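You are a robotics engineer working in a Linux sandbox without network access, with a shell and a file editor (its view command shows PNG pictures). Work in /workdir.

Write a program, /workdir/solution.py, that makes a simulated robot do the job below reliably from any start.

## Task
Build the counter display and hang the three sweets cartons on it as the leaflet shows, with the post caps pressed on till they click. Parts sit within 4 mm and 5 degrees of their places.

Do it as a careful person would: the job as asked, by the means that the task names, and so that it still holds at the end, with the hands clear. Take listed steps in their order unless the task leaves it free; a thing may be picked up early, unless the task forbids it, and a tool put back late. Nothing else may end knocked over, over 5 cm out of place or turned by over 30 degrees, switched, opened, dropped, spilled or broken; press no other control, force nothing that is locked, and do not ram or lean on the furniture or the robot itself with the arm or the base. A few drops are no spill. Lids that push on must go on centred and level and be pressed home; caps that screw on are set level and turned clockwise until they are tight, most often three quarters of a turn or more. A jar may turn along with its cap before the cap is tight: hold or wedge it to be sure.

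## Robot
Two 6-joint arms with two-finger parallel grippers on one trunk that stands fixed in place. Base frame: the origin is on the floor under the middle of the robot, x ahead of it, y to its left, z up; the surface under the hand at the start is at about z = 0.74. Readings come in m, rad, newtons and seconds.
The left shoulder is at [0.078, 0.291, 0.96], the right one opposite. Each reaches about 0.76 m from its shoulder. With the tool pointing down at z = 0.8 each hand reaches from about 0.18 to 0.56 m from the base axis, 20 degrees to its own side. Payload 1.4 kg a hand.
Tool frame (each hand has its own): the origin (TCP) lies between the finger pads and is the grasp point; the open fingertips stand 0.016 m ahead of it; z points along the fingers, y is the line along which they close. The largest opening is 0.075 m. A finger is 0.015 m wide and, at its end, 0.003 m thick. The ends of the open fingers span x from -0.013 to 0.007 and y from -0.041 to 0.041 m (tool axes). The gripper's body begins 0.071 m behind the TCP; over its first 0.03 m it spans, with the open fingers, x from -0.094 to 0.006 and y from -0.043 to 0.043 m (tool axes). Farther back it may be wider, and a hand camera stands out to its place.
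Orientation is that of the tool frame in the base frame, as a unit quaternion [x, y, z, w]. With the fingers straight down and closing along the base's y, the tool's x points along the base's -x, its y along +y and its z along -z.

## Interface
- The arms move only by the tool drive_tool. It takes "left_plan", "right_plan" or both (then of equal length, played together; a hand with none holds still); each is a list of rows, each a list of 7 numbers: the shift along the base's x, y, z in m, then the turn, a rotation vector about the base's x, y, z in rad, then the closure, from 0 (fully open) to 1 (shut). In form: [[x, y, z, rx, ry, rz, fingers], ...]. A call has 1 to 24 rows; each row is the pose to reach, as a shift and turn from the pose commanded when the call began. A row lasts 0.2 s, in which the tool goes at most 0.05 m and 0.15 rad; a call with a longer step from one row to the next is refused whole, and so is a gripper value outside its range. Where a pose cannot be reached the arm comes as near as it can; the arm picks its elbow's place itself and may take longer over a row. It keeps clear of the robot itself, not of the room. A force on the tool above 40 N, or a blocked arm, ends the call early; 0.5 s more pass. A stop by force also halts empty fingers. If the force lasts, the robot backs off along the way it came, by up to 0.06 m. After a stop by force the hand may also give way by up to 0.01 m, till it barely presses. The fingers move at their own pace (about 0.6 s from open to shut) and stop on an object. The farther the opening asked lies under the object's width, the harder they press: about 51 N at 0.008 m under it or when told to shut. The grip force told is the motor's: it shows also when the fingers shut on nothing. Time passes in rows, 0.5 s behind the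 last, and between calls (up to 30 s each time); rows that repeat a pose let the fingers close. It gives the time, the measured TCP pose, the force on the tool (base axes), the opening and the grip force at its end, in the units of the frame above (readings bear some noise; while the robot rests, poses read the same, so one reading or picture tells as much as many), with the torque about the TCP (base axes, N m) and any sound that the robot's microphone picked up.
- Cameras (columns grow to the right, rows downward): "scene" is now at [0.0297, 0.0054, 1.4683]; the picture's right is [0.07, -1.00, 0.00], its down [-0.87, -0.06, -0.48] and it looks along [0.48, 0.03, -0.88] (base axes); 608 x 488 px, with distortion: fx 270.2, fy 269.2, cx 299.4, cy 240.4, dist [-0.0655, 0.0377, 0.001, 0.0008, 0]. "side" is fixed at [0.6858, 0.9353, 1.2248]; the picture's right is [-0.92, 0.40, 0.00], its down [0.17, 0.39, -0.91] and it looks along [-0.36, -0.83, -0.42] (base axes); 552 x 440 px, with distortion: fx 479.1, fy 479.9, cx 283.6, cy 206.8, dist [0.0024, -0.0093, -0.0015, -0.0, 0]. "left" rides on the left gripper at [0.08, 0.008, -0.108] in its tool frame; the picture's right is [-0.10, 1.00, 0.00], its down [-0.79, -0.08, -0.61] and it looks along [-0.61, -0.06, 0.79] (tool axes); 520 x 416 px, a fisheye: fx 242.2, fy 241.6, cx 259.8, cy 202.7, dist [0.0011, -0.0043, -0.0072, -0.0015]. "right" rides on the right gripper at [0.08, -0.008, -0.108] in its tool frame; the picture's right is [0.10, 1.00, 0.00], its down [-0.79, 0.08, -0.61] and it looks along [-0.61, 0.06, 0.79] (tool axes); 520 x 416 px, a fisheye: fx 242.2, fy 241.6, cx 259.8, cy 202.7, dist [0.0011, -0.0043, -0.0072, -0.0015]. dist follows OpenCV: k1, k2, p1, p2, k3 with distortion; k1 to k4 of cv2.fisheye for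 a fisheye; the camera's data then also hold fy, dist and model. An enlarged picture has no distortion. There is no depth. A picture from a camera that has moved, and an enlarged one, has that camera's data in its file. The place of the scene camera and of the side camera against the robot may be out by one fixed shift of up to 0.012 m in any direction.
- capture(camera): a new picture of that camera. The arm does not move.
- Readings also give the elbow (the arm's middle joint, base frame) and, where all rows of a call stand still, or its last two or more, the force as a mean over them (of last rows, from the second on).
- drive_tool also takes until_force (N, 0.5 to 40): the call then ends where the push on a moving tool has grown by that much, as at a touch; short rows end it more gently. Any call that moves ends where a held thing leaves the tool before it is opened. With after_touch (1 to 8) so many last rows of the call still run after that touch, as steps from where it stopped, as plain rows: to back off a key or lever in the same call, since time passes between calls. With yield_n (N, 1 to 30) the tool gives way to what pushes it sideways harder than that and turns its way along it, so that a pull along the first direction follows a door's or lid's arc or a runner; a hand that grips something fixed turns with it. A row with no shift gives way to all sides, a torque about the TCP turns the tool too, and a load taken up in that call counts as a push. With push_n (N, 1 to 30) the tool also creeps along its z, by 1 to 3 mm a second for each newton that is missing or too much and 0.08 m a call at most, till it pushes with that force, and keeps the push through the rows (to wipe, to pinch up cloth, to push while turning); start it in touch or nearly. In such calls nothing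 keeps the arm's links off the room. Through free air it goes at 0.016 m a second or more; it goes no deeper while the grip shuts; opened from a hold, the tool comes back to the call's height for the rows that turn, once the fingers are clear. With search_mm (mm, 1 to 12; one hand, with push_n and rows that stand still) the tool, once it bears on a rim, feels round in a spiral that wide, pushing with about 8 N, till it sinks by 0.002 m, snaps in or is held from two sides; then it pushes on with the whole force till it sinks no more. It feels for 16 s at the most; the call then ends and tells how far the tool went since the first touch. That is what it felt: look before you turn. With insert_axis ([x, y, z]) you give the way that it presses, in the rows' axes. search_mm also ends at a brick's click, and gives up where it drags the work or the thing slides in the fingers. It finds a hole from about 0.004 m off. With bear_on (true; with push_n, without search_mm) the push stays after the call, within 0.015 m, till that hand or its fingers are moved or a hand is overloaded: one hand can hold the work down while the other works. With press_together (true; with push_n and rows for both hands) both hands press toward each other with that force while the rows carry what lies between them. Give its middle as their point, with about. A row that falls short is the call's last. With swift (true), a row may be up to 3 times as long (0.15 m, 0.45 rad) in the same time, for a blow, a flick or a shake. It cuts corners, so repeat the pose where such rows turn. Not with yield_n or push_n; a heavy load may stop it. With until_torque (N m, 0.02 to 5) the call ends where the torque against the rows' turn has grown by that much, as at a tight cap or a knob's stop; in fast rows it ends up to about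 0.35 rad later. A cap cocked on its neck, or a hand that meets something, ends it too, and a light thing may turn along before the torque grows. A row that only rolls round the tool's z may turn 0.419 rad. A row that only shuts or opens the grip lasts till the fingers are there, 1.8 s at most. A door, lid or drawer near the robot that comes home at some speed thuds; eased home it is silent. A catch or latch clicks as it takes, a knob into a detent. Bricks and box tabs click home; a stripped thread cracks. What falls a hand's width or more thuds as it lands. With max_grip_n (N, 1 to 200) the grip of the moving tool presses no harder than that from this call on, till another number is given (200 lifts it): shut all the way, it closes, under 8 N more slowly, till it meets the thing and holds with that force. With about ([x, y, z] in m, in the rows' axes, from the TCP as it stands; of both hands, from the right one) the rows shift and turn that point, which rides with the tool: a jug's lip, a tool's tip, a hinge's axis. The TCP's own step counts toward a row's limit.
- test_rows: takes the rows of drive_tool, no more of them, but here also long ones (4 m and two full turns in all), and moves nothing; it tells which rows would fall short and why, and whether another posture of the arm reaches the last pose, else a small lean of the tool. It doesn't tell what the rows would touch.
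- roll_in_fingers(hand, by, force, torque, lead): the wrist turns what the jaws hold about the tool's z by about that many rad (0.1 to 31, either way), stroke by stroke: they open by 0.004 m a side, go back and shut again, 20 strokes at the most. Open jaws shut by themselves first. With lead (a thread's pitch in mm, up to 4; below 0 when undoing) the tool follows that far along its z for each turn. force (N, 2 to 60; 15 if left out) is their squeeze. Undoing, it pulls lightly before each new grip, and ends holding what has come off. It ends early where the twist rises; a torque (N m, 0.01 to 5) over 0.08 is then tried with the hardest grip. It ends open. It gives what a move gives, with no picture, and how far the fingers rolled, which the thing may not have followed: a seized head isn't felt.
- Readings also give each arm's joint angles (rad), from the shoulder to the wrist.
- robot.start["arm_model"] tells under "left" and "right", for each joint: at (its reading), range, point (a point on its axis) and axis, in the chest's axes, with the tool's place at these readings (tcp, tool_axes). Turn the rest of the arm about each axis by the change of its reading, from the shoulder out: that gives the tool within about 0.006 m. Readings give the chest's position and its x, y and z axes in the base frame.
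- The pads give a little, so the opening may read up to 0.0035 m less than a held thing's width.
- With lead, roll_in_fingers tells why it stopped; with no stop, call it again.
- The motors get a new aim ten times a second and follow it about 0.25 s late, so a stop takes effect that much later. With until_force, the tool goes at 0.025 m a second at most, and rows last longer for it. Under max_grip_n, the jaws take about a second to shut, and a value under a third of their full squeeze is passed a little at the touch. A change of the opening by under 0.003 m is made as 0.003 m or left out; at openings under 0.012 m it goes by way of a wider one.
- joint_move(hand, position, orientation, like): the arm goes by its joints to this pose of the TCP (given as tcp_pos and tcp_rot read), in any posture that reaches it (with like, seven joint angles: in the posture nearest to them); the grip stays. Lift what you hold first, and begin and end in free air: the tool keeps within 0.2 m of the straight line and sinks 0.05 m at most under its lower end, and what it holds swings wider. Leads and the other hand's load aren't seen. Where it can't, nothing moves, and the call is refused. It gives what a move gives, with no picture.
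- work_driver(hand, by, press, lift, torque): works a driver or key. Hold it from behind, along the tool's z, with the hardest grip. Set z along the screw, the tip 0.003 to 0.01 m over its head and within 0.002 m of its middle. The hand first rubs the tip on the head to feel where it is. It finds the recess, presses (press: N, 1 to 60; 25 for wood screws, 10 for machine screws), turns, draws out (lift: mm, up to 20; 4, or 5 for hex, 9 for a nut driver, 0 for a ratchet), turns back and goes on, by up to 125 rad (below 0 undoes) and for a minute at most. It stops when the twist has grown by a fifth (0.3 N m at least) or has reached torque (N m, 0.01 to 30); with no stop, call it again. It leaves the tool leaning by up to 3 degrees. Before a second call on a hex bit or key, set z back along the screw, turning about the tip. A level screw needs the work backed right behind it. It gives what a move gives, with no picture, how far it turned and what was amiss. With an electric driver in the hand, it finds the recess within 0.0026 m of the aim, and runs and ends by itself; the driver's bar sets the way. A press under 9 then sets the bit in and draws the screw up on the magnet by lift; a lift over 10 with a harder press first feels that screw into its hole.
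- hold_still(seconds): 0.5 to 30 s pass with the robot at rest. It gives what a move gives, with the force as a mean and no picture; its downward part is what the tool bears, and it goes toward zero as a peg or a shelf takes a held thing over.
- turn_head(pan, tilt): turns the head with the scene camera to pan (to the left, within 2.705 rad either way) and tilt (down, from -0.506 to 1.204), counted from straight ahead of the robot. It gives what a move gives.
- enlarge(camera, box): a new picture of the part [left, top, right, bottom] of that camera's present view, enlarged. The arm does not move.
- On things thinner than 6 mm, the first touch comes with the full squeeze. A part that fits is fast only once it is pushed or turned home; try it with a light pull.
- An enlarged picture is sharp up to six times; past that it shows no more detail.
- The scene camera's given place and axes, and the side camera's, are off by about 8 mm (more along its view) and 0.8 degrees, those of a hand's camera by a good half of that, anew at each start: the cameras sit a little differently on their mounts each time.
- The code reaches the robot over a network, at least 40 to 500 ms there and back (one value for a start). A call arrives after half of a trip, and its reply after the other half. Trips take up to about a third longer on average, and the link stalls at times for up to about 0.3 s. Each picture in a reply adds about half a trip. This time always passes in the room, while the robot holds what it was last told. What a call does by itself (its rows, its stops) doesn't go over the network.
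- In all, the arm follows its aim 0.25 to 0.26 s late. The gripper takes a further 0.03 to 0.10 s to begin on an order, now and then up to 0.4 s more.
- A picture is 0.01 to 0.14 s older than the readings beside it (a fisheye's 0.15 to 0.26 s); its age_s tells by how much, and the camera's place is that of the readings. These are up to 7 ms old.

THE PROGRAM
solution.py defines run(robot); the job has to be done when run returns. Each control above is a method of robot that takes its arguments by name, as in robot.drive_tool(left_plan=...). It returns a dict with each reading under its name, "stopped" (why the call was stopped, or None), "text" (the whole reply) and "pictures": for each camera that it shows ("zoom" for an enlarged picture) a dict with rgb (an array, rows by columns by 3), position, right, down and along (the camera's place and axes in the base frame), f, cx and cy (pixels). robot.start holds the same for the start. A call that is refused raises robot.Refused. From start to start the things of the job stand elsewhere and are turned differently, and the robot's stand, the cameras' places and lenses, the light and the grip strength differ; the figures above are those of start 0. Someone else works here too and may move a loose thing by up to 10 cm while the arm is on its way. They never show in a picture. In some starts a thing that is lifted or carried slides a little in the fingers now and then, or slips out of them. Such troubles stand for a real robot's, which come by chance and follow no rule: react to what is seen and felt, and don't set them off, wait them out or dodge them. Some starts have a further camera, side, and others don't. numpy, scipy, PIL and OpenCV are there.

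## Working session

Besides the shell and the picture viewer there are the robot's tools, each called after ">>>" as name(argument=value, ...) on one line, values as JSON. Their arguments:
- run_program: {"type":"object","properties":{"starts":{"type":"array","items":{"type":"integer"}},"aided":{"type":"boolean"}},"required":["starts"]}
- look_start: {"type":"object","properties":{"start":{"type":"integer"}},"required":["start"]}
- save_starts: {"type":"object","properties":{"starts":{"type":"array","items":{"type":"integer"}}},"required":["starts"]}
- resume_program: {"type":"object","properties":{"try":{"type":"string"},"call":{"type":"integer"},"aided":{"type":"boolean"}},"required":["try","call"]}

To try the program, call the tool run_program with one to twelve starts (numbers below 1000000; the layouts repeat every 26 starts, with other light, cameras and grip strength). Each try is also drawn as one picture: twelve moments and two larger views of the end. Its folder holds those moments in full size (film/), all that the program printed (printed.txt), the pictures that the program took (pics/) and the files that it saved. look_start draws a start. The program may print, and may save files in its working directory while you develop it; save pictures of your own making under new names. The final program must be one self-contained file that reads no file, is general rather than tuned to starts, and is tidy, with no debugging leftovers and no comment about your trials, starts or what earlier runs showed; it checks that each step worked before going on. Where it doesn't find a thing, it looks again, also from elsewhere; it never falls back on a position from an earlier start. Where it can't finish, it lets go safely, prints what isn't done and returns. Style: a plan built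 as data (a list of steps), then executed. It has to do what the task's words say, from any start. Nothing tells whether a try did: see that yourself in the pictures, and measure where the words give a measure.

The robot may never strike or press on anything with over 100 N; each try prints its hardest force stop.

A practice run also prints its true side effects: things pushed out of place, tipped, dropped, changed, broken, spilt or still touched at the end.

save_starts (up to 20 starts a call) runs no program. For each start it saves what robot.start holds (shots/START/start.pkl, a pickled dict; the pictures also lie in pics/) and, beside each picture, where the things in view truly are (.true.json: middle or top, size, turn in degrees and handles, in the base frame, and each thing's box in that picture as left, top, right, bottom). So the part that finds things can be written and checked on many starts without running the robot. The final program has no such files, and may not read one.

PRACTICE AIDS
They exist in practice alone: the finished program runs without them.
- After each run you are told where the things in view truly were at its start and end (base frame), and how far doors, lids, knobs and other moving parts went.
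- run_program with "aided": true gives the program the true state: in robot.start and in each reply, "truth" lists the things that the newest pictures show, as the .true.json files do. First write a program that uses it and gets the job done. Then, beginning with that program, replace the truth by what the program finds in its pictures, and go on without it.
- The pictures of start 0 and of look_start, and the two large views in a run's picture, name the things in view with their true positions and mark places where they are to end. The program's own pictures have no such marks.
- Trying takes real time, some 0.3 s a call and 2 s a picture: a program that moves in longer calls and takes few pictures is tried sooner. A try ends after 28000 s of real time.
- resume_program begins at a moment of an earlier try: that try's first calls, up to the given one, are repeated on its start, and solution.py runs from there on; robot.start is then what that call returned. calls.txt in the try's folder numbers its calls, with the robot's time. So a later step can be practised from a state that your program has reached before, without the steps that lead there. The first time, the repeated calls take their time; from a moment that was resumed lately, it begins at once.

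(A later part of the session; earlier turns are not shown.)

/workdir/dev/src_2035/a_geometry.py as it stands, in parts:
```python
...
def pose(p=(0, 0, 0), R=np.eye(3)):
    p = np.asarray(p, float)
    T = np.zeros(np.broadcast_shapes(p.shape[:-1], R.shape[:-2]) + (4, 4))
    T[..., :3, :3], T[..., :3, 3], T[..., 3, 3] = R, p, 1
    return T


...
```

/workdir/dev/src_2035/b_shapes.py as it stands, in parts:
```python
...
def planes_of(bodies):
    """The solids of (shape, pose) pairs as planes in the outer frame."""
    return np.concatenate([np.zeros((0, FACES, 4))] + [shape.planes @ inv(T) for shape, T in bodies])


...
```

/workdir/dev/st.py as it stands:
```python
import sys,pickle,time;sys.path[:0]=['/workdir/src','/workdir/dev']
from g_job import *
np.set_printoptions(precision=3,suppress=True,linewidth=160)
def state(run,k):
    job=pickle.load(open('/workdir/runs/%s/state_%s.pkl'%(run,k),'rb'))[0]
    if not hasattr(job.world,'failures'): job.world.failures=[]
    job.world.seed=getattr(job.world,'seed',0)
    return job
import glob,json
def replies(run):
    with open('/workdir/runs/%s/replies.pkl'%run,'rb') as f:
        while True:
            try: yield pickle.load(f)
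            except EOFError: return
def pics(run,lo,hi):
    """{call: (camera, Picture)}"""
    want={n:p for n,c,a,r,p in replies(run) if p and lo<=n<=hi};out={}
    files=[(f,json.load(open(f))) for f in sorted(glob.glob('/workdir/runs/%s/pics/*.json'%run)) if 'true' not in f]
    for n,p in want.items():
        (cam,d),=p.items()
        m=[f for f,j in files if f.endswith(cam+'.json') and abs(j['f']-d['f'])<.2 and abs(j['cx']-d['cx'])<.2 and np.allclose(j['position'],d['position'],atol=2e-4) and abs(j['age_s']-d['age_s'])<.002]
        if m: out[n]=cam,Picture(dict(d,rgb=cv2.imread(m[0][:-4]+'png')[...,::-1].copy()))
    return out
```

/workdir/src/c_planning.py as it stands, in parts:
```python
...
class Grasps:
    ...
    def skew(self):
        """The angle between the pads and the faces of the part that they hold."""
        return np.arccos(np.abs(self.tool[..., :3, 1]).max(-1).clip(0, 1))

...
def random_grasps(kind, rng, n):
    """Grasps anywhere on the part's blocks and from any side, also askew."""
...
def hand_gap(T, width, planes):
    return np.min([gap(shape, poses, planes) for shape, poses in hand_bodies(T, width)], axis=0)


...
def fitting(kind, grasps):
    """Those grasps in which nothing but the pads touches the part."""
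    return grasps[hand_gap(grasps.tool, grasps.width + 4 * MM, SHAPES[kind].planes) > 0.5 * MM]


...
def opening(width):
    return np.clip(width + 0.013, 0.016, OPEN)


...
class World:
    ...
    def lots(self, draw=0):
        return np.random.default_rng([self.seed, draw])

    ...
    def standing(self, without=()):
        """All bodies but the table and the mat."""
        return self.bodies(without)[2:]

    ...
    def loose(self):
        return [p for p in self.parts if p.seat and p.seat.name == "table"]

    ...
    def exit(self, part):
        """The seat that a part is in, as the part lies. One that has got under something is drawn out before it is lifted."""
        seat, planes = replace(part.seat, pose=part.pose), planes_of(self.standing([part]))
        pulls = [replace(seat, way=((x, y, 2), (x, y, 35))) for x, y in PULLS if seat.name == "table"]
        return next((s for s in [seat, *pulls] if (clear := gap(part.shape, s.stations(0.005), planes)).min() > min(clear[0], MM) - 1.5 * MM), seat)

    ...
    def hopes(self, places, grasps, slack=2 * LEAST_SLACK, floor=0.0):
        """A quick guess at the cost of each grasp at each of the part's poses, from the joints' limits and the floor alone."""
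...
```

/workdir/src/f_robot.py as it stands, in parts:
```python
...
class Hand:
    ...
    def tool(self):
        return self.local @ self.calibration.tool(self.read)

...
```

```bash
cd /workdir; sed -n 1,400p src/g_job.py
```

```text
from f_robot import *  # DEV


# ---------------------------------------------------------------- keeping track of the parts

# Left-hand tool poses in the base frame (mm, then lean, heading and roll in degrees); the right hand's are mirrored.
LOOKOUTS = [(300, 250, 1000, 0, 0, 0), (350, 200, 970, 20, -50, 20), (330, 120, 980, 10, 40, -50), (380, 280, 960, 5, -20, -70)]
FOUND = 0.15


def ball(middle, radius):
    return middle + radius * np.vstack([np.zeros(3), np.eye(3), -np.eye(3)])


def nearest_same(part, T, like):
    """Pose T, turned so that the part looks the same and comes nearest to the pose like."""
    return max((T @ same for same in SAME[part.kind]), key=lambda S: np.trace(S[:3, :3].T @ like[:3, :3]))


def doubt(part, frame, spread):
    """Covariance of a part's pose about its middle, from the spread of its shifts and turns in a frame of its own."""
    middle = inv(frame) @ pose(part.shape.centre)
    J = untwist(inv(middle) @ twist(1e-5 * np.eye(6)) @ middle).T / 1e-5 * spread
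    return J @ J.T


def in_fingers(hand):
    return doubt(hand.part, hand.grasp.tool, sigmas(0.8, 0.6) if hand.shown else sigmas((4, 1, 4), (1.2, 5, 1.2)))


def in_place(part):
    """How a part may sit in its fixture or in the display."""
    shift, angle = {"foot": (0.7, 0.15), "post": (0.7, 0.7), "hook": (1.5, 1.5), "cap": (1.5, 2), "carton": (4, 4)}.get(part.kind, (1.5, 1))
    return doubt(part, np.eye(4), sigmas(shift, angle))


class Eyes:
    """Finds the parts and measures where they are."""

    def __init__(self, rig):
        self.rig, self.world, self.hands = rig, rig.world, rig.hands
        self.earlier = {}       # for each loose part, the views of it since it last moved
        self.lettering = np.nan     # of the sign, as it stood in its rack

    def lookout(self, hand, k):
        x, y, z, lean, heading, roll = LOOKOUTS[k]
        side = hand.arm.side
        T = inv(self.world.kit) @ at(x, side * y, z, rot(Z, side * heading * DEG) @ rot(Y, -lean * DEG) @ rot(Z, side * roll * DEG) @ DOWN)
        q = hand.arm.solve(T)
        return self.look_from(hand, q) if hand.arm.gap(q[None], OPEN, self.world.planes(hand.index))[0] > 0.02 else []

    def look_from(self, hand, q, spots=()):
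        self.hands[1 - hand.index].park()
        try:
            hand.travel(q, OPEN)
            return self.rig.look(hand, spots=spots)[1]
        except Trouble:
            hand.withdraw()
            return []

    def survey(self):
        """Finds the head's place and the loose things, and learns each arm's errors."""
        tiles = self.rig.tiles()
        self.rig.fit_head(tiles, sigmas(3, 0.5))
        views, sign = self.rig.head_views(tiles), self.world.in_seat("rack sign")
        self.lettering = lettering(sign.pose, views, self.world.standing([sign]))
        self.locate_lost(views)
        for hand in self.hands:
            views += [view for k in range(len(LOOKOUTS)) for view in self.lookout(hand, k)]
            hand.park()
        for part in self.world.loose():
            self.recognise(part, views)
        self.locate_lost(views)

    def lost(self):
        return [p for p in self.world.parts if p.pose is None]

    def ways_to_sit(self, part, seat):
        """The poses in which a lost part may be in a seat. A carton that hung there may have turned, or slid along the peg."""
        T = self.world.as_built(seat).pose
        hung = part.kind == "carton" and part.last is not None and norm(part.last[:3, 3] - apply(T, part.shape.centre)) < 0.03
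        return [T @ at(x) @ turn(Z, a) for x in (0, 9, 18) for a in (0, 17, -17, 34, -34)] if hung else [T]

    def locate_lost(self, views, enough=FOUND):
        """Looks for each lost part in the seats of its kind, and lying anywhere. Gives the poses that are too doubtful."""
        hunches = {}
        for part in self.lost():
            bodies = self.world.standing()
            seats = self.world.free_seats(part)
            options = [(*confirm(part, T, views, bodies), seat) for seat in seats for T in self.ways_to_sit(part, seat)]
            options = [option for option in options if option[0] > (0.25 if part.shape.radius > 0.1 else FOUND)]
            if not any(score > 2 * FOUND for score, _, _ in options):
                options.append((*search(part, views, bodies), None))
            score, T, seat = max(options, key=lambda option: option[0])
            if score > enough:
                part.lay(T, seat)
                self.earlier[part] = best_views(views, part.middle, lambda view: 1)
                self.tell_way_round(part, views)
            elif score > FOUND:
                hunches[part] = T
                TRACE.say("hunch", round(score, 2), (1000 * apply(T, part.shape.centre)).round())  # DEV
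            TRACE.found(self, part)  # DEV
        return hunches

    def recognise(self, part, views):
        """Finds a loose part anew near where it was. If the views show that place and it is not there, it counts as lost."""
        bodies = self.world.standing([part])
        if all(view.clear(apply(part.pose, part.shape.points), bodies).mean() < 0.25 for view in views):
            TRACE.say("out of sight", part.name)  # DEV
            return
        earlier = self.earlier.pop(part, [])
        score, T = identify(part, part.middle, views, bodies)
        if score < 2 * FOUND and (by_edges := confirm(part, part.pose, views, bodies))[0] > 2 * FOUND:
            score, T = by_edges
        if score > FOUND and earlier and norm(apply(T, part.shape.centre) - part.middle) < 7 * MM:
            both, S = identify(part, part.middle, views + earlier, bodies)
            T, earlier = (S, earlier) if both > 0.75 * score else (T, [])
        else:
            earlier = []
        if score > FOUND:
            kept = T[:3, 2] @ part.pose[:3, 2]
            T = T @ TURNED_OVER[part.kind] if part.belief * kept < -0.3 else T
            part.lay(nearest_same(part, T, part.pose))
            part.belief *= kept**2
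            self.earlier[part] = best_views(views + earlier, part.middle, lambda view: 1)
            self.tell_way_round(part, views)
        else:
            part.missed += (part.middle,)
            part.lose()
        TRACE.found(self, part, score, views)  # DEV

    def tell_way_round(self, part, views):
        """Turns a part's pose over if a cap's mouth or the sign's lettering shows that it is so. Tells whether it did."""
        if part.kind not in TURNED_OVER or part.seat and part.seat.mates:
            return False
        bodies, over = self.world.standing([part]), part.pose @ TURNED_OVER[part.kind]
        pro, contra = (hollowness(T, views, bodies) if part.kind == "cap" else 2 * likeness(self.lettering, lettering(T, views, bodies))
                       for T in (part.pose, over))
        belief = part.belief + pro - contra
        part.belief = min(abs(belief), 1.3)
        TRACE.say("way round", "%.2f %.2f %.2f" % (pro, contra, belief), "FLIP" * int(belief < 0))  # DEV
        if belief < 0:
            part.pose = over
        return belief < 0

    def gone(self, part, view):
        """Whether a view shows bare ground where a loose part should be."""
        if not colour_tells(part, part.middle):
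            return False
        projection, vote = view.patch(part, part.middle, self.world.standing([part]))
        return vote[outlines(part.shape, projection @ part.pose[None], vote.shape)[0] > 0].mean() < -0.4

    def glance(self):
        """Looks whether the loose things are still where they were, and finds those that are not."""
        def shows_edges(part):
            views = self.rig.head_views([self.rig.close_up(ball(part.middle, part.shape.radius))])
            return confirm(part, part.pose, views, self.world.standing([part]))[0] > 2 * FOUND

        view, = self.rig.head_views([self.rig.capture("scene")])
        moved = [part for part in self.world.loose() if self.gone(part, view) and not shows_edges(part)]
        for part in moved:
            TRACE.say("gone", part.name)  # DEV
            part.lose()
        if moved:
            self.find_lost()

    def find_lost(self):
        """Searches from the head, then from the free hands. A doubtful find is taken only when no better one turns up."""
        for hand in self.hands:
            hand.park()
        views = self.rig.head_views(self.rig.tiles())
        for part in self.world.loose():
            if any(self.gone(part, view) for view in views):
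                self.recognise(part, views)
        for _ in range(0 if any(hand.part for hand in self.hands) else 5):
            hunches = self.locate_lost(views, 2 * FOUND)
            if self.lost():
                views += self.look_for(part := self.world.rng.choice(self.lost()), hunches.get(part), views)
        self.locate_lost(views)
        for hand in self.hands:
            hand.park()

    def look_for(self, part, hunch, views):
        """Looks from a hand at where a lost part is likeliest: at a hunch, or near its last place and not yet well seen."""
        points, bodies = np.mgrid[-250:230:24, -540:540:24, 16:17].reshape(3, -1).T * MM, self.world.standing([part])
        odds = 0.03 + (0 * points[:, 0] if part.last is None else np.exp(-(norm(points[:, :2] - part.last[:2, 3], axis=1) / 0.14) ** 2))
        spot = None if hunch is None else apply(hunch, part.shape.centre)
        if hunch is not None:
            odds += np.exp(-(norm((points - spot)[:, :2], axis=1) / 0.05) ** 2) * 0.03 / part.shape.radius * odds.sum() / 10
        for view in views:
            odds *= 1 - 0.75 * view.clear(points, bodies) * ramp(view.grain(points), 0.3 * part.shape.radius, 0.08 * part.shape.radius)
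        odds *= (planes_of(bodies) @ np.insert(points, 3, 1, axis=1).T).max(1).min(0) > 0
        (q, merit), hand = max(((self.world.vantage(hand.index, hand.calibration.mount, points, odds), hand) for hand in self.hands),
                               key=lambda option: option[0][1])
        TRACE.say("look for", part.name, hand.name, round(merit / odds.sum(), 2), (1000 * points[odds.argmax()]).round(), (1000 * hand.arm.frames(q)[-1][:3, 3]).round())  # DEV
        return self.look_from(hand, q, [ball(points[odds.argmax()], max(0.08, part.shape.radius))])

    def measure(self, hand, part, point):
        """Looks closely at a part that the hand is about to take at point, or has just left."""
        if part.seat.name == "table":
            self.recognise(part, self.rig.look(hand, spots=[ball(part.middle, min(part.shape.radius * 1.4, 0.1))], unsure=[part])[1])
        elif all(self.rig.look(hand, {part: wide * in_place(part)}, [ball(point, 0.04)])[0][part] < SURE for wide in (1, 16)):
            part.lose()
        if part.pose is None:
            raise Trouble(f"the {part.name} is not where it was")

    def check_hold(self, hand, seat=None):
        """Measures how the part sits in the fingers, and where the parts stand that make the seat."""
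        part, mates = hand.part, self.world.mates(seat) if seat else []
        mine = apply(part.pose, part.shape.points)
        spots = [mine[::7]] if part.kind == "post" or not mates else []
        for mate in mates:
            theirs = apply(mate.pose, mate.shape.points)
            apart = norm(mine[:, None] - theirs, axis=2)
            close = apart < apart.min() + 0.022
            spots.append(np.vstack([mine[close.any(1)], theirs[close.any(0)]]))
        for wide, enough in ((1, SURE if hand.shown else 0.42), (1 if hand.shown else 10, 0.36), (1, SURE), (1, SURE)):
            doubts = {part: wide * in_fingers(hand), **{mate: in_place(mate) for mate in mates}}
            before = [mate.pose for mate in mates]
            quality, views = self.rig.look(hand, doubts, spots)
            for mate, T in zip(mates, before):
                mate.pose = mate.pose if self.world.sits_well(mate) else T
            poor = quality[part] < enough
            slid = (part.kind in TELLING_SIDE or poor and wide > 1) and self.seek_in_hand(hand, views, far=poor or not hand.shown)
            if not (poor or slid):
                if part.kind == "post":
                    slide = slot_shift(part.pose, views, self.world.standing([part]))
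                    slide[2, 3] and TRACE.say("slots", slide[2, 3])  # DEV
                    part.pose, hand.grasp = part.pose @ slide, replace(hand.grasp, tool=inv(slide) @ hand.grasp.tool)
                break
            hand.shown = False
        hand.baffled = hand.baffled + 1 if poor else 0
        if poor:
            raise Trouble(f"the {part.name} is not to be made out in the {hand.name} hand")
        return views

    def seek_in_hand(self, hand, views, far):
        """Tries whether the part fits clearly better slid, swung or tipped in the fingers, or turned flat to the pads."""
        part, grasp, tool = hand.part, hand.grasp.tool, hand.tool
        closing = grasp[:3, 1]
        flat = Rotation.align_vectors([np.sign(closing) * (np.abs(closing) == np.abs(closing).max())], [closing])[0].as_matrix()
        holds = [grasp, pose(grasp[:3, 3], flat @ grasp[:3, :3])][:1 + (hand.grasp.skew > 4 * DEG)]
        if hand.reading("width") < hand.grasp.width - 4 * MM:
            holds += tipped(part.shape, grasp, hand.reading("width") + MM)
        shifts = [*itertools.product((0, 10, -10), (0, 10, 22, 34, 46)), *np.outer((-20, -30, -40), tool[2, [0, 2]])]
        moves = np.array([at(x, 0, z + 8) @ turn(Y, a) @ at(z=-8) for a in (0, -15, 15, -30, 30, -50, 50, -75, 75)[:9 if far else 3]
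                          for x, z in shifts[:None if far and abs(a) < 20 else 1]])
        holds = np.concatenate([hold @ inv(moves) for hold in holds])
        holds = holds[(gap(PADS, holds, part.shape.planes) < 6 * MM) & (hand_gap(holds, hand.reading("width"), part.shape.planes) > -8 * MM)]
        bodies = self.world.standing([part])

        def between_pads(hold, spread):
            T, match = fit_part(part, tool @ inv(hold), views, bodies, spread)
            return T, match * (gap(PADS, (inv(T) @ tool)[None], part.shape.planes)[0] < MM) * ramp(tint(part, T, views, bodies), 0, 0.4)

        T, present = between_pads(grasp, sigmas(0.4, 0.4))
        T, match = max([(T, present)] + [between_pads(hold, sigmas(4, 5)) for hold in holds], key=lambda fit: fit[1])
        better = match > max(0.4, present + 0.07) and not same_pose(part, T, part.pose, 1.5 * MM, 3 * DEG)
        TRACE.say("seek in hand" if better else "holds", "%.2f %.2f" % (present, match), (step_between(part.pose, T) / sigmas(1, 1)).round())  # DEV
        if better:
            part.pose, hand.grasp = T, replace(hand.grasp, tool=inv(T) @ tool, width=np.array(hand.reading("width") + MM))
        return better

    def present(self, hand):
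        """Shows a held hook or cap to the head, as the hand's own camera sees it from one side only. Tells whether it moved."""
        part = hand.part
        if hand.shown or part.kind not in TELLING_SIDE:
            return False
        self.hands[1 - hand.index].park()
        hand.travel(self.world.showing(part, hand.grasp, hand.joints, self.rig.head[:3, 3]))
        TRACE.say("present", part.name)  # DEV
        if self.tell_way_round(part, self.check_hold(hand)):
            hand.grasp = replace(hand.grasp, tool=TURNED_OVER[part.kind] @ hand.grasp.tool)
            self.check_hold(hand)
        hand.shown = True
        return True

    def astride(self, hand, seat):
        """Whether the held hook's lip is behind the board. If it cannot be seen, it is taken to be."""
        hand.shown = False
        with contextlib.suppress(Trouble):
            self.check_hold(hand, seat)
        x, _, z = apply(inv(self.world.as_built(seat).pose) @ hand.part.pose, np.array([5.2, 0, -17]) * MM)
        TRACE.say("astride", (1000 * np.array([x, z])).round(1))  # DEV
        return x > 0 and z < -4 * MM


# ---------------------------------------------------------------- handling the parts

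# Shifts (mm) with which one try after another aims at a seat.
NUDGES = [(0, 0), (0, 0), (0, 1), (0, -1), (1, 0), (-1, 0), (1.4, 1.4), (-1.4, -1.4)]
HEADROOM = {"post": 40, "plain": 20, "notched": 20, "sign": 20}


class Handler:
    """Picks parts up, passes them from hand to hand and puts them into seats."""

    def __init__(self, rig, eyes):
        self.rig, self.eyes, self.world, self.hands = rig, eyes, rig.world, rig.hands

    def holder(self, part):
        return next((hand for hand in self.hands if hand.part is part), None)

    @contextlib.contextmanager
    def trying(self, place, grasp):
        """Notes a grasp at a place if it ends in trouble, so that the next try differs."""
        try:
            yield
        except Trouble:
            self.world.failures.append((grasp.hand, place @ grasp.tool))
            raise

    def close_in(self, hand, part, grasp, back):
        """From the stand-off to the grasp; shuts the fingers."""
        T = part.pose @ grasp.tool
        hand.aim = hand.read
        self.eyes.earlier.pop(part, None)
        stopped = hand.slide(T @ pose(0.8 * back), T, until_force=12)
        if not stopped and hand.off(T) < 8 * MM:
            hand.settle(T, 1.3 * MM)
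            if np.ptp(part.shape.corners @ part.pose[2, :3]) < 8 * MM:
                hand.press(T, 2)
        if hand.off(T) < 5 * MM and hand.take(part, grasp):
            return
        hand.slide(T @ pose(back))
        raise Trouble(f"the {hand.name} hand did not get hold of the {part.name}")

    def pick(self, hand, part, grasp):
        """Takes a part out of its seat, unless a close look shows that it lies otherwise than the grasp needs."""
        self.hands[1 - hand.index].park()
        back = self.world.reach(part, self.world.exit(part), grasp[None])[1][0]
        expected = part.pose
        hand.travel_to(part.pose @ grasp.tool @ pose(back), opening(grasp.width))
        self.eyes.measure(hand, part, apply(part.pose, grasp.tool[:3, 3]))
        seat = self.world.exit(part)
        if same_pose(part, expected, part.pose, 2 * MM, 2.5 * DEG) or (
                same_pose(part, expected, part.pose, 8 * MM, 12 * DEG) and np.isfinite(self.world.reach(part, seat, grasp[None])[0][0])):
            self.close_in(hand, part, grasp, back)
            *way, last = [T @ grasp.tool for T in seat.poses()[1:]]
            hand.slide(*way, self.with_headroom(hand, last))
            self.secure(hand)

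    def secure(self, hand):
        """Measures how a part is held, and gets it clear of its seat even if it has slid down in the fingers."""
        for _ in range(0 if self.eyes.present(hand) else 3):
            self.eyes.check_hold(hand)
            if not hand.lift_clear():
                break

    def with_headroom(self, hand, T):
        """Tool pose T, raised as far as the arm can go toward the height by which the part may slide down in the fingers."""
        poses = pose(np.linspace(0, 60 if hand.baffled else HEADROOM.get(hand.part.kind, 0), 5)[:, None] * MM * Z) @ T
        q = hand.arm.solve(poses)
        clear = hand.arm.gap(q, hand.grasp.width, self.world.planes(hand.index, [hand.part]), hand.load)
        easy = (hand.arm.slack(q) > 2 * LEAST_SLACK) & (clear > min(clear[0] - MM, 0.01))
        return poses[np.append(easy[1:], False).argmin()]

    def hand_over(self, giver, leg):
        part, taker = giver.part, self.hands[1 - giver.index]
        taker.park()
        giver.travel_to(leg.seat.pose @ giver.grasp.tool)
        self.eyes.check_hold(giver)
        back = self.world.meeting(part, leg.seat.pose, leg.taker, leg.grasp)[1]
        away = self.world.meeting(part, leg.seat.pose, leg.grasp, leg.taker)[1]
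        taker.travel_to(part.pose @ leg.taker.tool @ pose(back), opening(leg.taker.width))
        spots = [ball(apply(part.pose, leg.taker.tool[:3, 3]), 0.05)]
        if self.rig.look(taker, {part: doubt(part, pose(part.shape.centre), sigmas(3, 2.5))}, spots)[0][part] < SURE:
            raise Trouble(f"the {taker.name} hand does not see the {part.name}")
        self.close_in(taker, part, leg.taker, back)
        giver.let_go()
        giver.slide(giver.tool @ pose(away))
        giver.park()
        self.secure(taker)

    def line_up(self, hand, seat, nudge):
        """Brings the held part to the start of its way into a seat. Gives the tool's poses along that way."""
        for _ in range(4):
            if self.eyes.present(hand):
                hand.travel_to(self.world.as_built(seat).poses()[-1] @ hand.grasp.tool)
            if seat.name != "table" or hand.baffled:
                self.eyes.check_hold(hand, seat)
            way = [at(*nudge) @ T @ hand.grasp.tool for T in self.world.as_built(seat).poses()[::-1]]
            if hand.arm.slack(hand.arm.solve(np.array(way))).min() < -0.015:
                raise Trouble(f"the {hand.part.name} has turned too far in the fingers")
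            corners = apply(inv(hand.grasp.tool), hand.part.shape.corners)
            heights = corners @ way[0][2, :3]
            near = hand.off(way[0], corners) < 7 * MM
            hand.settle(way[0], (1.2 if seat.mouth else 3) * MM, corners[heights < heights.min() + 0.02])
            if near and (hand.shown or hand.part.kind not in TELLING_SIDE):
                break
        return way

    @staticmethod
    def rub(hand, T, radius, lift):
        """Moves the part round in a circle, lift mm higher than tool pose T has it, and ends at T."""
        middle = pose(apply(T @ inv(hand.grasp.tool), hand.part.shape.centre))
        hand.slide(*[middle @ at(radius * np.cos(a), radius * np.sin(a), lift) @ turn(Z, 0.4 * radius * np.cos(3 * a)) @ inv(middle) @ T
                     for a in np.arange(9) * np.pi / 4], T)

    def pass_rim(self, hand, seat, way):
```

```bash
cd /workdir; sed -n 400,760p src/g_job.py
```

```text
    def pass_rim(self, hand, seat, way):
        """Lowers the part a little past the seat's rim. While it catches there, it is rubbed round in wider circles."""
        depth = min(12, seat.mouth + 1)
        T = at(z=seat.mouth - depth - seat.way[0][2]) @ way[-2]
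        hand.slide(*way[1:-1], T, step=0.008)
        for radius in (2.5, 4.5, None):
            sunk = depth - hand.above(T) / MM
            TRACE.say("probe", round(sunk, 1))  # DEV
            if sunk > min(6, seat.mouth / 2.5):
                return True
            if radius:
                self.rub(hand, T, radius, max(depth - 6, 0))
        return False

    def enter(self, hand, seat, way):
        """Takes the part along the way into the seat. Tells whether it went in."""
        if seat.mouth:
            if not self.pass_rim(hand, seat, way):
                return False
        elif len(way) > 2:
            if hand.slide(*way[1:-1], until_force=6) or hand.off(way[-2]) > 6 * MM:
                return False
            hand.settle(way[-2], 1.3 * MM)
        if seat.way == HOOK_WAY:
            self.find_notch(hand, way[-1])
            return self.eyes.astride(hand, seat)
        end = self.stop_short(hand, way[-1]) if seat.name.startswith("grooves") else way[-1]
        stopped = hand.slide(end, until_force=10)
        for force in (2, 5):
            if not stopped and hand.above(end) > 2.5 * MM:
                hand.press(end, force)
        TRACE.say("entered", round(hand.above(end) / MM, 1), "short", round((end - way[-1])[2, 3] / MM))  # DEV
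        return hand.above(end) < (15 if seat.name == "table" else 25 if hand.part.kind == "post" else 5) * MM

    def stop_short(self, hand, T):
        """Tool pose T, raised if the hand, as it now holds the panel, would come down on a post."""
        poses = pose(np.arange(0, 13, 2)[:, None] * MM * Z) @ T
        clear = hand.arm.gap(hand.arm.solve(poses), opening(hand.grasp.width), self.world.planes(hand.index, [hand.part]))
        return poses[np.minimum(clear, MM).argmax()]

    @staticmethod
    def find_notch(hand, T):
        """Lowers a hook whose lip is behind the board. While it lands on a tooth, it is lifted and tried to the side."""
        hand.slide(T, step=0.005)
        for aside in (0, 1.3, -1.3, 2.4, -2.4):
            TRACE.say("entered", round(hand.above(T) / MM, 1), (1000 * step_between(T, hand.tool)).round(1))  # DEV
            if hand.above(T) < 4 * MM:
                break
            hand.slide(at(0, aside, 11) @ T)
            hand.settle(at(0, aside, 11) @ T, 0.8 * MM, inv(hand.grasp.tool)[None, :3, 3])
            hand.slide(at(y=aside) @ T, step=0.005)

    def press_home(self, part):
        """Presses a cap down on its middle with the shut fingertips, harder and harder, till it clicks."""
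        presses = fingertip_presses((0, 0, part.shape.corners[:, 2].max() / MM))
        cost, backs = self.world.reach(part, replace(part.seat, pose=part.pose, way=up(5)), presses)
        best = (cost + presses.cost).argmin()
        if not np.isfinite(cost[best]):
            raise Trouble(f"there is no way to press the {part.name}")
        hand, press, clicks = self.hands[presses.hand[best]], presses[best], self.rig.clicks
        TRACE.say("press", hand.name, press.tool[:3, 2].round(2), press.tool[:3, 0].round(2), cost[best].round(2))  # DEV
        with self.trying(part.pose, press):
            self.hands[1 - hand.index].park()
            hand.travel_to(part.pose @ press.tool @ pose(backs[best]), 0)
            self.eyes.measure(hand, part, part.middle)
            T = self.world.as_built(part.seat).pose @ press.tool
            hand.slide(at(z=10) @ T)
            hand.settle(at(z=10) @ T, MM)
            hand.slide(T, step=0.005)
            for force in (7, 13, 17, 21, 25, 30):
                hand.press(T, force)
                TRACE.say("cap", force, (1000 * step_between(T, hand.tool)).round(1), hand.reading("force"))  # DEV
                if self.rig.clicks > clicks or norm((hand.tool - T)[:2, 3]) > 7 * MM:
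                    break
            hand.press(T, 0)
            hand.slide(at(z=10) @ T, T @ pose(backs[best]))
            part.clicked = self.rig.clicks > clicks
            self.eyes.measure(hand, part, part.middle)
            if not part.clicked:
                raise Trouble(f"the {part.name} did not click")

    def put(self, hand, leg):
        """Brings the held part into a seat, lets go, backs off and looks at it."""
        part, seat, clicks = hand.part, leg.seat, self.rig.clicks
        back = self.world.reach(part, seat, leg.grasp[None])[1][0]
        self.hands[1 - hand.index].park()
        hand.travel_to(self.with_headroom(hand, self.world.as_built(seat).poses()[-1] @ hand.grasp.tool))
        for nudge in NUDGES:
            way = self.line_up(hand, seat, nudge)
            if self.enter(hand, seat, way):
                break
            hand.slide(*way[-2::-1])
            hand.shown = False
        else:
            raise Trouble(f"the {part.name} does not go into place")
        hand.let_go(barely=seat.way == PEG_WAY)
        seat, part.clicked = SEATS.get(seat.name, seat), self.rig.clicks > clicks
        part.lay(nearest_same(part, self.world.as_built(seat).pose, seat.pose), seat)
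        point = hand.tool[:3, 3]
        hand.slide(hand.tool @ pose(back), step=0.008)
        self.eyes.measure(hand, part, point)

    def route(self, part, goal, without=()):
        hand = self.holder(part)
        return self.world.route(part, hand.grasp[None] if hand else self.world.pickups(part, without), goal, without)

    def bring(self, part, goal, leg=None):
        """Takes a part to the goal seat, by way of other seats or the other hand where one grasp will not do."""
        for _ in range(12):
            if hand := self.holder(part):
                self.eyes.present(hand)
            if not leg or hand and not (hand.index == leg.grasp.hand
                                        and same_pose(part, inv(hand.grasp.tool), inv(leg.grasp.tool), 2 * MM, 3 * DEG)):
                planned, leg = leg, self.route(part, goal)
                if planned and planned.final and leg and not leg.final:
                    self.world.failures.append((planned.grasp.hand, planned.seat.pose @ planned.grasp.tool))
            TRACE.leg(self, part, leg)  # DEV
            if leg is None:
                raise Trouble(f"no way to bring the {part.name} there")
            if not hand:
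                with self.trying(part.pose, leg.grasp):
                    self.pick(self.hands[leg.grasp.hand], part, leg.grasp)
                leg = leg if self.holder(part) else None
            elif leg.taker is not None:
                with self.trying(leg.seat.pose, leg.taker):
                    self.hand_over(hand, leg)
            else:
                with self.trying(leg.seat.pose, leg.grasp):
                    self.put(hand, leg)
                if leg.final:
                    return
                leg = None
        raise Trouble(f"the {part.name} does not get any nearer")

    def get_rid(self, hand):
        """Puts down whatever the hand holds, wherever it can. A part that is not to be made out is set on the mat by feel."""
        if not hand.part:
            return
        bolder, blind = replace(hand.grasp, leeway=4 * hand.grasp.leeway), hand.baffled > 1
        leg = self.world.riddance(hand.part, hand.grasp, blind) or self.world.riddance(hand.part, bolder, blind)
        if leg is None:
            raise Trouble(f"there is nowhere to put the {hand.part.name} down")
        with self.trying(leg.seat.pose, leg.grasp):
            if blind:
                self.hands[1 - hand.index].park()
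                hand.travel_to(self.with_headroom(hand, leg.seat.poses()[-1] @ hand.grasp.tool))
                hand.unload()
            else:
                self.put(hand, leg)


# ---------------------------------------------------------------- the job

@dataclass(frozen=True)
class Step:
    words: str
    kind: str
    goal: str
    colour: str = None
    action: str = "place"

    def takes(self, part):
        return part.kind == self.kind and self.colour in (None, part.colour)


PLAN = [
    Step("the left post into the foot", "post", "socket 0"),
    Step("the right post into the foot", "post", "socket 1"),
    Step("the plain pegboard into the grooves", "plain", "grooves plain"),
    Step("the notched pegboard into the grooves", "notched", "grooves notched"),
    Step("the left hook into its notch", "hook", "notch 0"),
    Step("the middle hook into its notch", "hook", "notch 1"),
    Step("the right hook into its notch", "hook", "notch 2"),
    Step("the sign into the grooves", "sign", "grooves sign"),
    Step("the left cap onto its post", "cap", "top 0"),
    Step("the left cap pressed till it clicks", "cap", "top 0", action="press"),
    Step("the right cap onto its post", "cap", "top 1"),
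    Step("the right cap pressed till it clicks", "cap", "top 1", action="press"),
    Step("the red carton onto the left hook", "carton", "peg 0", "red"),
    Step("the yellow carton onto the middle hook", "carton", "peg 1", "yellow"),
    Step("the pink carton onto the right hook", "carton", "peg 2", "pink"),
]
MOST_SETBACKS = 14


class Job:
    def __init__(self, robot, plan):
        self.plan, self.finished, self.given_up, self.checks = plan, set(), set(), collections.Counter()
        self.rig = Rig(robot)
        self.world, self.hands = self.rig.world, self.rig.hands
        self.eyes = Eyes(self.rig)
        self.handler = Handler(self.rig, self.eyes)
        self.world.parts += [Part(f"{step.colour} carton", "carton", None, None, step.colour) for step in plan if step.colour]
        self.world.parts += [Part("cap", "cap", None, None, "black") for step in plan if step.action == "press"]

    def is_done(self, step):
        part = self.world.in_seat(step.goal)
        return part and (part.clicked if step.action == "press" else step in self.finished)

    def undone(self):
        return [step for step in self.plan if not self.is_done(step)]

    def goal_of(self, part):
        steps = [step for step in self.plan if step.takes(part)]
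        return SEATS[min(steps, key=lambda step: norm(SEATS[step.goal].pose[:3, 3] - part.middle)).goal]

    def put_aside(self, part, helps=lambda: True):
        """Moves a loose part to a better place, one at which helps() holds."""
        T, seat = part.pose, part.seat
        for leg in self.world.asides(part, self.goal_of(part)):
            part.lay(leg.seat.pose)
            good = helps()
            part.lay(T, seat)
            if good:
                self.handler.bring(part, leg.seat, leg)
                return True
        return False

    def clear_behind(self):
        """Moves the loose things that the display would shut in, each when it is easiest to get at."""
        for part in self.world.loose():
            if part.kind in SET_DOWN and part.middle[0] > -0.06 and (later := self.world.built().hardship(part)) > 2.8:
                now, soon = self.world.hardship(part), self.world.built(["post"]).hardship(part)
                TRACE.say("behind", part.name, "%.1f %.1f %.1f" % (now, soon, later))  # DEV
                if now < later - 0.7 and (now < soon + 0.3 or all(self.world.in_seat(f"socket {i}") for i in (0, 1))):
                    self.put_aside(part)

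    def clear_way(self, part, goal):
        """Moves a loose thing that stands in the way of a part."""
        others = [p for p in self.world.loose() if p is not part and p.kind in SET_DOWN]
        others.sort(key=lambda p: min(norm(p.middle - part.middle), norm(p.middle - goal.pose[:3, 3])))
        for count in (1, 2, 3):
            for group in itertools.combinations(others[:5 - count // 2], count):
                if self.handler.route(part, goal, group):
                    for blocker in group:
                        TRACE.say("blocker", blocker.name)  # DEV
                        if self.put_aside(blocker, lambda: self.handler.route(part, goal, [p for p in group if p is not blocker])):
                            return
        if part in self.world.loose():
            self.eyes.recognise(part, self.eyes.look_for(part, part.pose, []))
        raise Trouble(f"there is no way to get at the {part.name}")

    def candidates(self, step):
        """The parts that could be used for a step, the handiest first."""
        used = [self.world.in_seat(other.goal) for other in self.finished if other is not step]
        spare = [p for p in self.world.parts if step.takes(p) and p not in used]
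        if all(p.pose is None for p in spare):
            self.eyes.find_lost()
        spare = [p for p in spare if p.pose is not None]
        if not spare:
            raise Trouble(f"no {step.kind} is to be found")
        return sorted(spare, key=lambda p: (p is not self.world.in_seat(step.goal), self.handler.holder(p) is None, -p.middle[1]))

    def place(self, step):
        """Works on bringing a part to its seat. The step is finished only once the part has been seen to sit well."""
        goal, part = SEATS[step.goal], self.world.in_seat(step.goal)
        self.finished.discard(step)
        if part and step.takes(part):
            self.checks[step] += 1
            TRACE.say("sits", part.name, (step_between(self.world.as_built(part.seat).pose @ pose(part.shape.centre), nearest_same(part, part.pose, part.seat.pose) @ pose(part.shape.centre)) / sigmas(1, 1)).round(1))  # DEV
            if self.world.sits_well(part, roughly=part.kind == "cap") or self.checks[step] > 3:
                return self.finished.add(step)
        for hand in self.hands:
            if hand.part and (hand.baffled > 1 or not step.takes(hand.part)):
                self.handler.get_rid(hand)
        self.eyes.glance()
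        if step.kind in ("post", "plain") and not any(hand.part for hand in self.hands):
            self.clear_behind()
        parts = self.candidates(step)
        if self.world.in_seat(step.goal) is not part:
            return
        for part in parts:
            if leg := self.handler.route(part, goal):
                return self.handler.bring(part, goal, leg)
            if hand := self.handler.holder(part):
                return self.handler.get_rid(hand)
        self.clear_way(parts[0], goal)

    def press(self, step):
        """Presses a cap home. If it will not click, it is set on anew where it sits askew, and in the end left as it is."""
        part = self.world.in_seat(step.goal)
        self.checks[step] += 1
        if self.checks[step] % 3 == 0 and not self.world.sits_well(part):
            self.handler.bring(part, SEATS[step.goal])
        elif self.checks[step] > 5:
            self.given_up.add(step)
        else:
            self.handler.press_home(part)

    def inspect(self):
        """Looks the finished display over from the head. The parts that rest on all the others tell for them."""
        for hand in self.hands:
            hand.park()
        views = self.rig.head_views([self.rig.close_up(ball(0.14 * Z, 0.15))])
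        for part in [p for p in self.world.parts if p.kind in ("sign", "cap", "carton")]:
            score = confirm(part, part.pose, views, self.world.standing([part]))[0]
            TRACE.found(self, part)  # DEV
            if score < FOUND:
                part.lose()
                raise Trouble(f"the {part.name} is no longer in its place")

    def recover(self):
        """Gets the free hands clear, looks at the kit and at what is held, and finds what has been lost."""
        for hand in self.hands:
            hand.withdraw()
        self.rig.follow_kit()
        for hand in self.hands:
            hand.shown = False
            if hand.part and not hand.baffled:
                with contextlib.suppress(Trouble):
                    self.handler.secure(hand)
        if self.eyes.lost():
            self.eyes.find_lost()

    def execute(self):
        """Does the first step that is still to do, again and again, and gives up after too many setbacks on one."""
        setbacks = collections.Counter()
        chores = [self.eyes.survey]
        while max(setbacks.values(), default=0) < MOST_SETBACKS:
            step = next((step for step in self.undone() if step not in self.given_up), None)
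            try:
                if chores:
                    chores.pop()()
                elif step:
                    setbacks[step] or TRACE.save(self, str(self.plan.index(step)))  # DEV
                    setbacks[step] += 0.5
                    getattr(self, step.action)(step)
                else:
                    return self.inspect()
            except Exception as trouble:
                print(f"Setback: {trouble}.")
                TRACE.say("TROUBLE", trouble, "" if isinstance(trouble, Trouble) else "BUG " + __import__("traceback").format_exc())  # DEV
                setbacks[step] += 0.5
                self.world.seed += 1
                chores.append(self.recover)

    def leave(self):
        """Puts down what is held and takes the hands away."""
        for hand in self.hands:
            for action in [self.handler.get_rid] * 3 + [Hand.unload] + [Hand.withdraw] * 2:
                with contextlib.suppress(Trouble):
                    action(hand)


def run(robot):
    try:
        job = Job(robot, PLAN)
    except Trouble as trouble:
        return print(f"Nothing is done: {trouble}.")
    job.execute()
    job.leave()
    for step in job.undone():
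        print(f"Not done: {step.words}.")
```

```bash
cd /workdir/dev; cat > t50.py <<'EOF'
from st import *
job=state('033_start329',6);w=job.world;p=[p for p in w.loose() if p.kind=='hook'][0]
print((p.pose[:3,3]*1e3).round(),p.pose[:3,:3].round(2))
for b in w.standing([p]):
    g=gap(p.shape,p.pose[None],planes_of([b]))[0]
    if g<0.02: print('near',[q.name for q in w.parts if q.pose is b[1]],round(g*1e3,1))
s=w.exit(p);print(s.way)
grasps = random_grasps(p.kind, w.lots(), 120000)
print(len(grasps))
grasps = grasps[np.isfinite(w.hopes(p.pose[None], grasps, LEAST_SLACK, TABLE_Z * MM)[0])]
print('hopes',len(grasps))
grasps = grasps[hand_gap(p.pose @ grasps.tool, opening(grasps.width), MAT.planes) > 0]
print('mat',len(grasps))
grasps=fitting(p.kind,grasps)
print('fit',len(grasps))
for b in w.standing([p]):
    g=hand_gap(p.pose@grasps.tool,opening(grasps.width),planes_of([b]))
    if (g<0).any(): print([q.name for q in w.parts if q.pose is b[1]],(g>0).sum(),g.max())
g=hand_gap(p.pose@grasps.tool,opening(grasps.width),planes_of(w.standing([p])))
print('all',(g>0).sum(),(g>-0.002).sum(),(g>-0.004).sum(),g.max())
for k in np.argsort(-g)[:8]: print('   ',round(g[k]*1e3,1),grasps.hand[k],(grasps.tool[k,:3,3]*1e3).round(),(p.pose@grasps.tool[k])[:3,2].round(2),(p.pose@grasps.tool[k])[:3,1].round(2),round(float(grasps.skew[k]/DEG)))
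EOF
OMP_NUM_THREADS=1 python3 t50.py 2>&1 | cut -c1-200 | head -40; cat /tmp/b2a.txt /tmp/b2b.txt | cut -c1-150 | tail -30
```

```text
[ 42. -50.  16.] [[ 0.01  0.51  0.86]
 [-0.    0.86 -0.51]
 [-1.    0.    0.01]]
near ['foot'] -0.1
near ['plain pegboard'] 0.7
((-35, 0, 2), (-35, 0, 35))
120000
hopes 8871
mat 7797
fit 4988
[] 4974 0.04
['foot'] 3576 0.04
['post'] 4845 0.04
['post'] 3770 0.04
['plain pegboard'] 79 0.007182248868048191
['notched pegboard'] 206 0.04
['hook'] 4731 0.04
['hook'] 1382 0.04
['yellow carton'] 4957 0.04
all 0 18 270 -0.00014671823009848595
    -0.1 1 [-27.  -1. -37.] [ 0.66 -0.35 -0.66] [-0.41 -0.91  0.07] 8
    -0.3 1 [-27.  -1. -39.] [ 0.69 -0.24 -0.68] [-0.47 -0.87 -0.17] 10
    -0.5 1 [-51.  -8. -38.] [ 0.87  0.2  -0.46] [-0.1   0.97  0.22] 39
    -0.6 1 [-25.  -0. -36.] [ 0.67 -0.34 -0.66] [-0.51 -0.86 -0.07] 4
    -0.7 1 [-49.  -6. -41.] [ 0.92 -0.1  -0.37] [0.26 0.87 0.42] 28
    -0.8 0 [-28.  -5. -35.] [ 0.84  0.12 -0.53] [-0.04  0.99  0.16] 35
    -0.8 0 [-50.  -6. -39.] [ 0.88  0.04 -0.47] [-0.14  0.97 -0.18] 40
    -1.1 1 [-27.   3. -43.] [ 0.55 -0.49 -0.67] [-0.72 -0.69 -0.09] 16
0 (0.415 0.08) 12s rows 528s <behind cap 1.1 1.2 5.0> cap:l>table(4) plain:l>air(7) hook:r>notch 1(5) hook:r>rail 0(7) cap:l>top 0(6) pink:r>table(8) 
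1 (0.465 0.08) 8s rows 460s plain:l>air(7) sign:l>air(7) cap:l>table(7) cap:r>top 1(4) <path 1s room 5 n4> 
13 (0.465 -0.02) 11s rows 578s plain:l>air(8) hook:r>rail 0(7) sign:l>air(7) cap:r>table(7) yellow:r>table(9) pink:r>table(6) 
14 (0.415 0.03) 12s rows 570s <behind cap 3.9 7.4 9.0> cap:r>table(8) plain:l>air(8) hook:r>notch 1(6) hook:r>rail 0(7) cap:r>table(7) red:r>table(8) 
```

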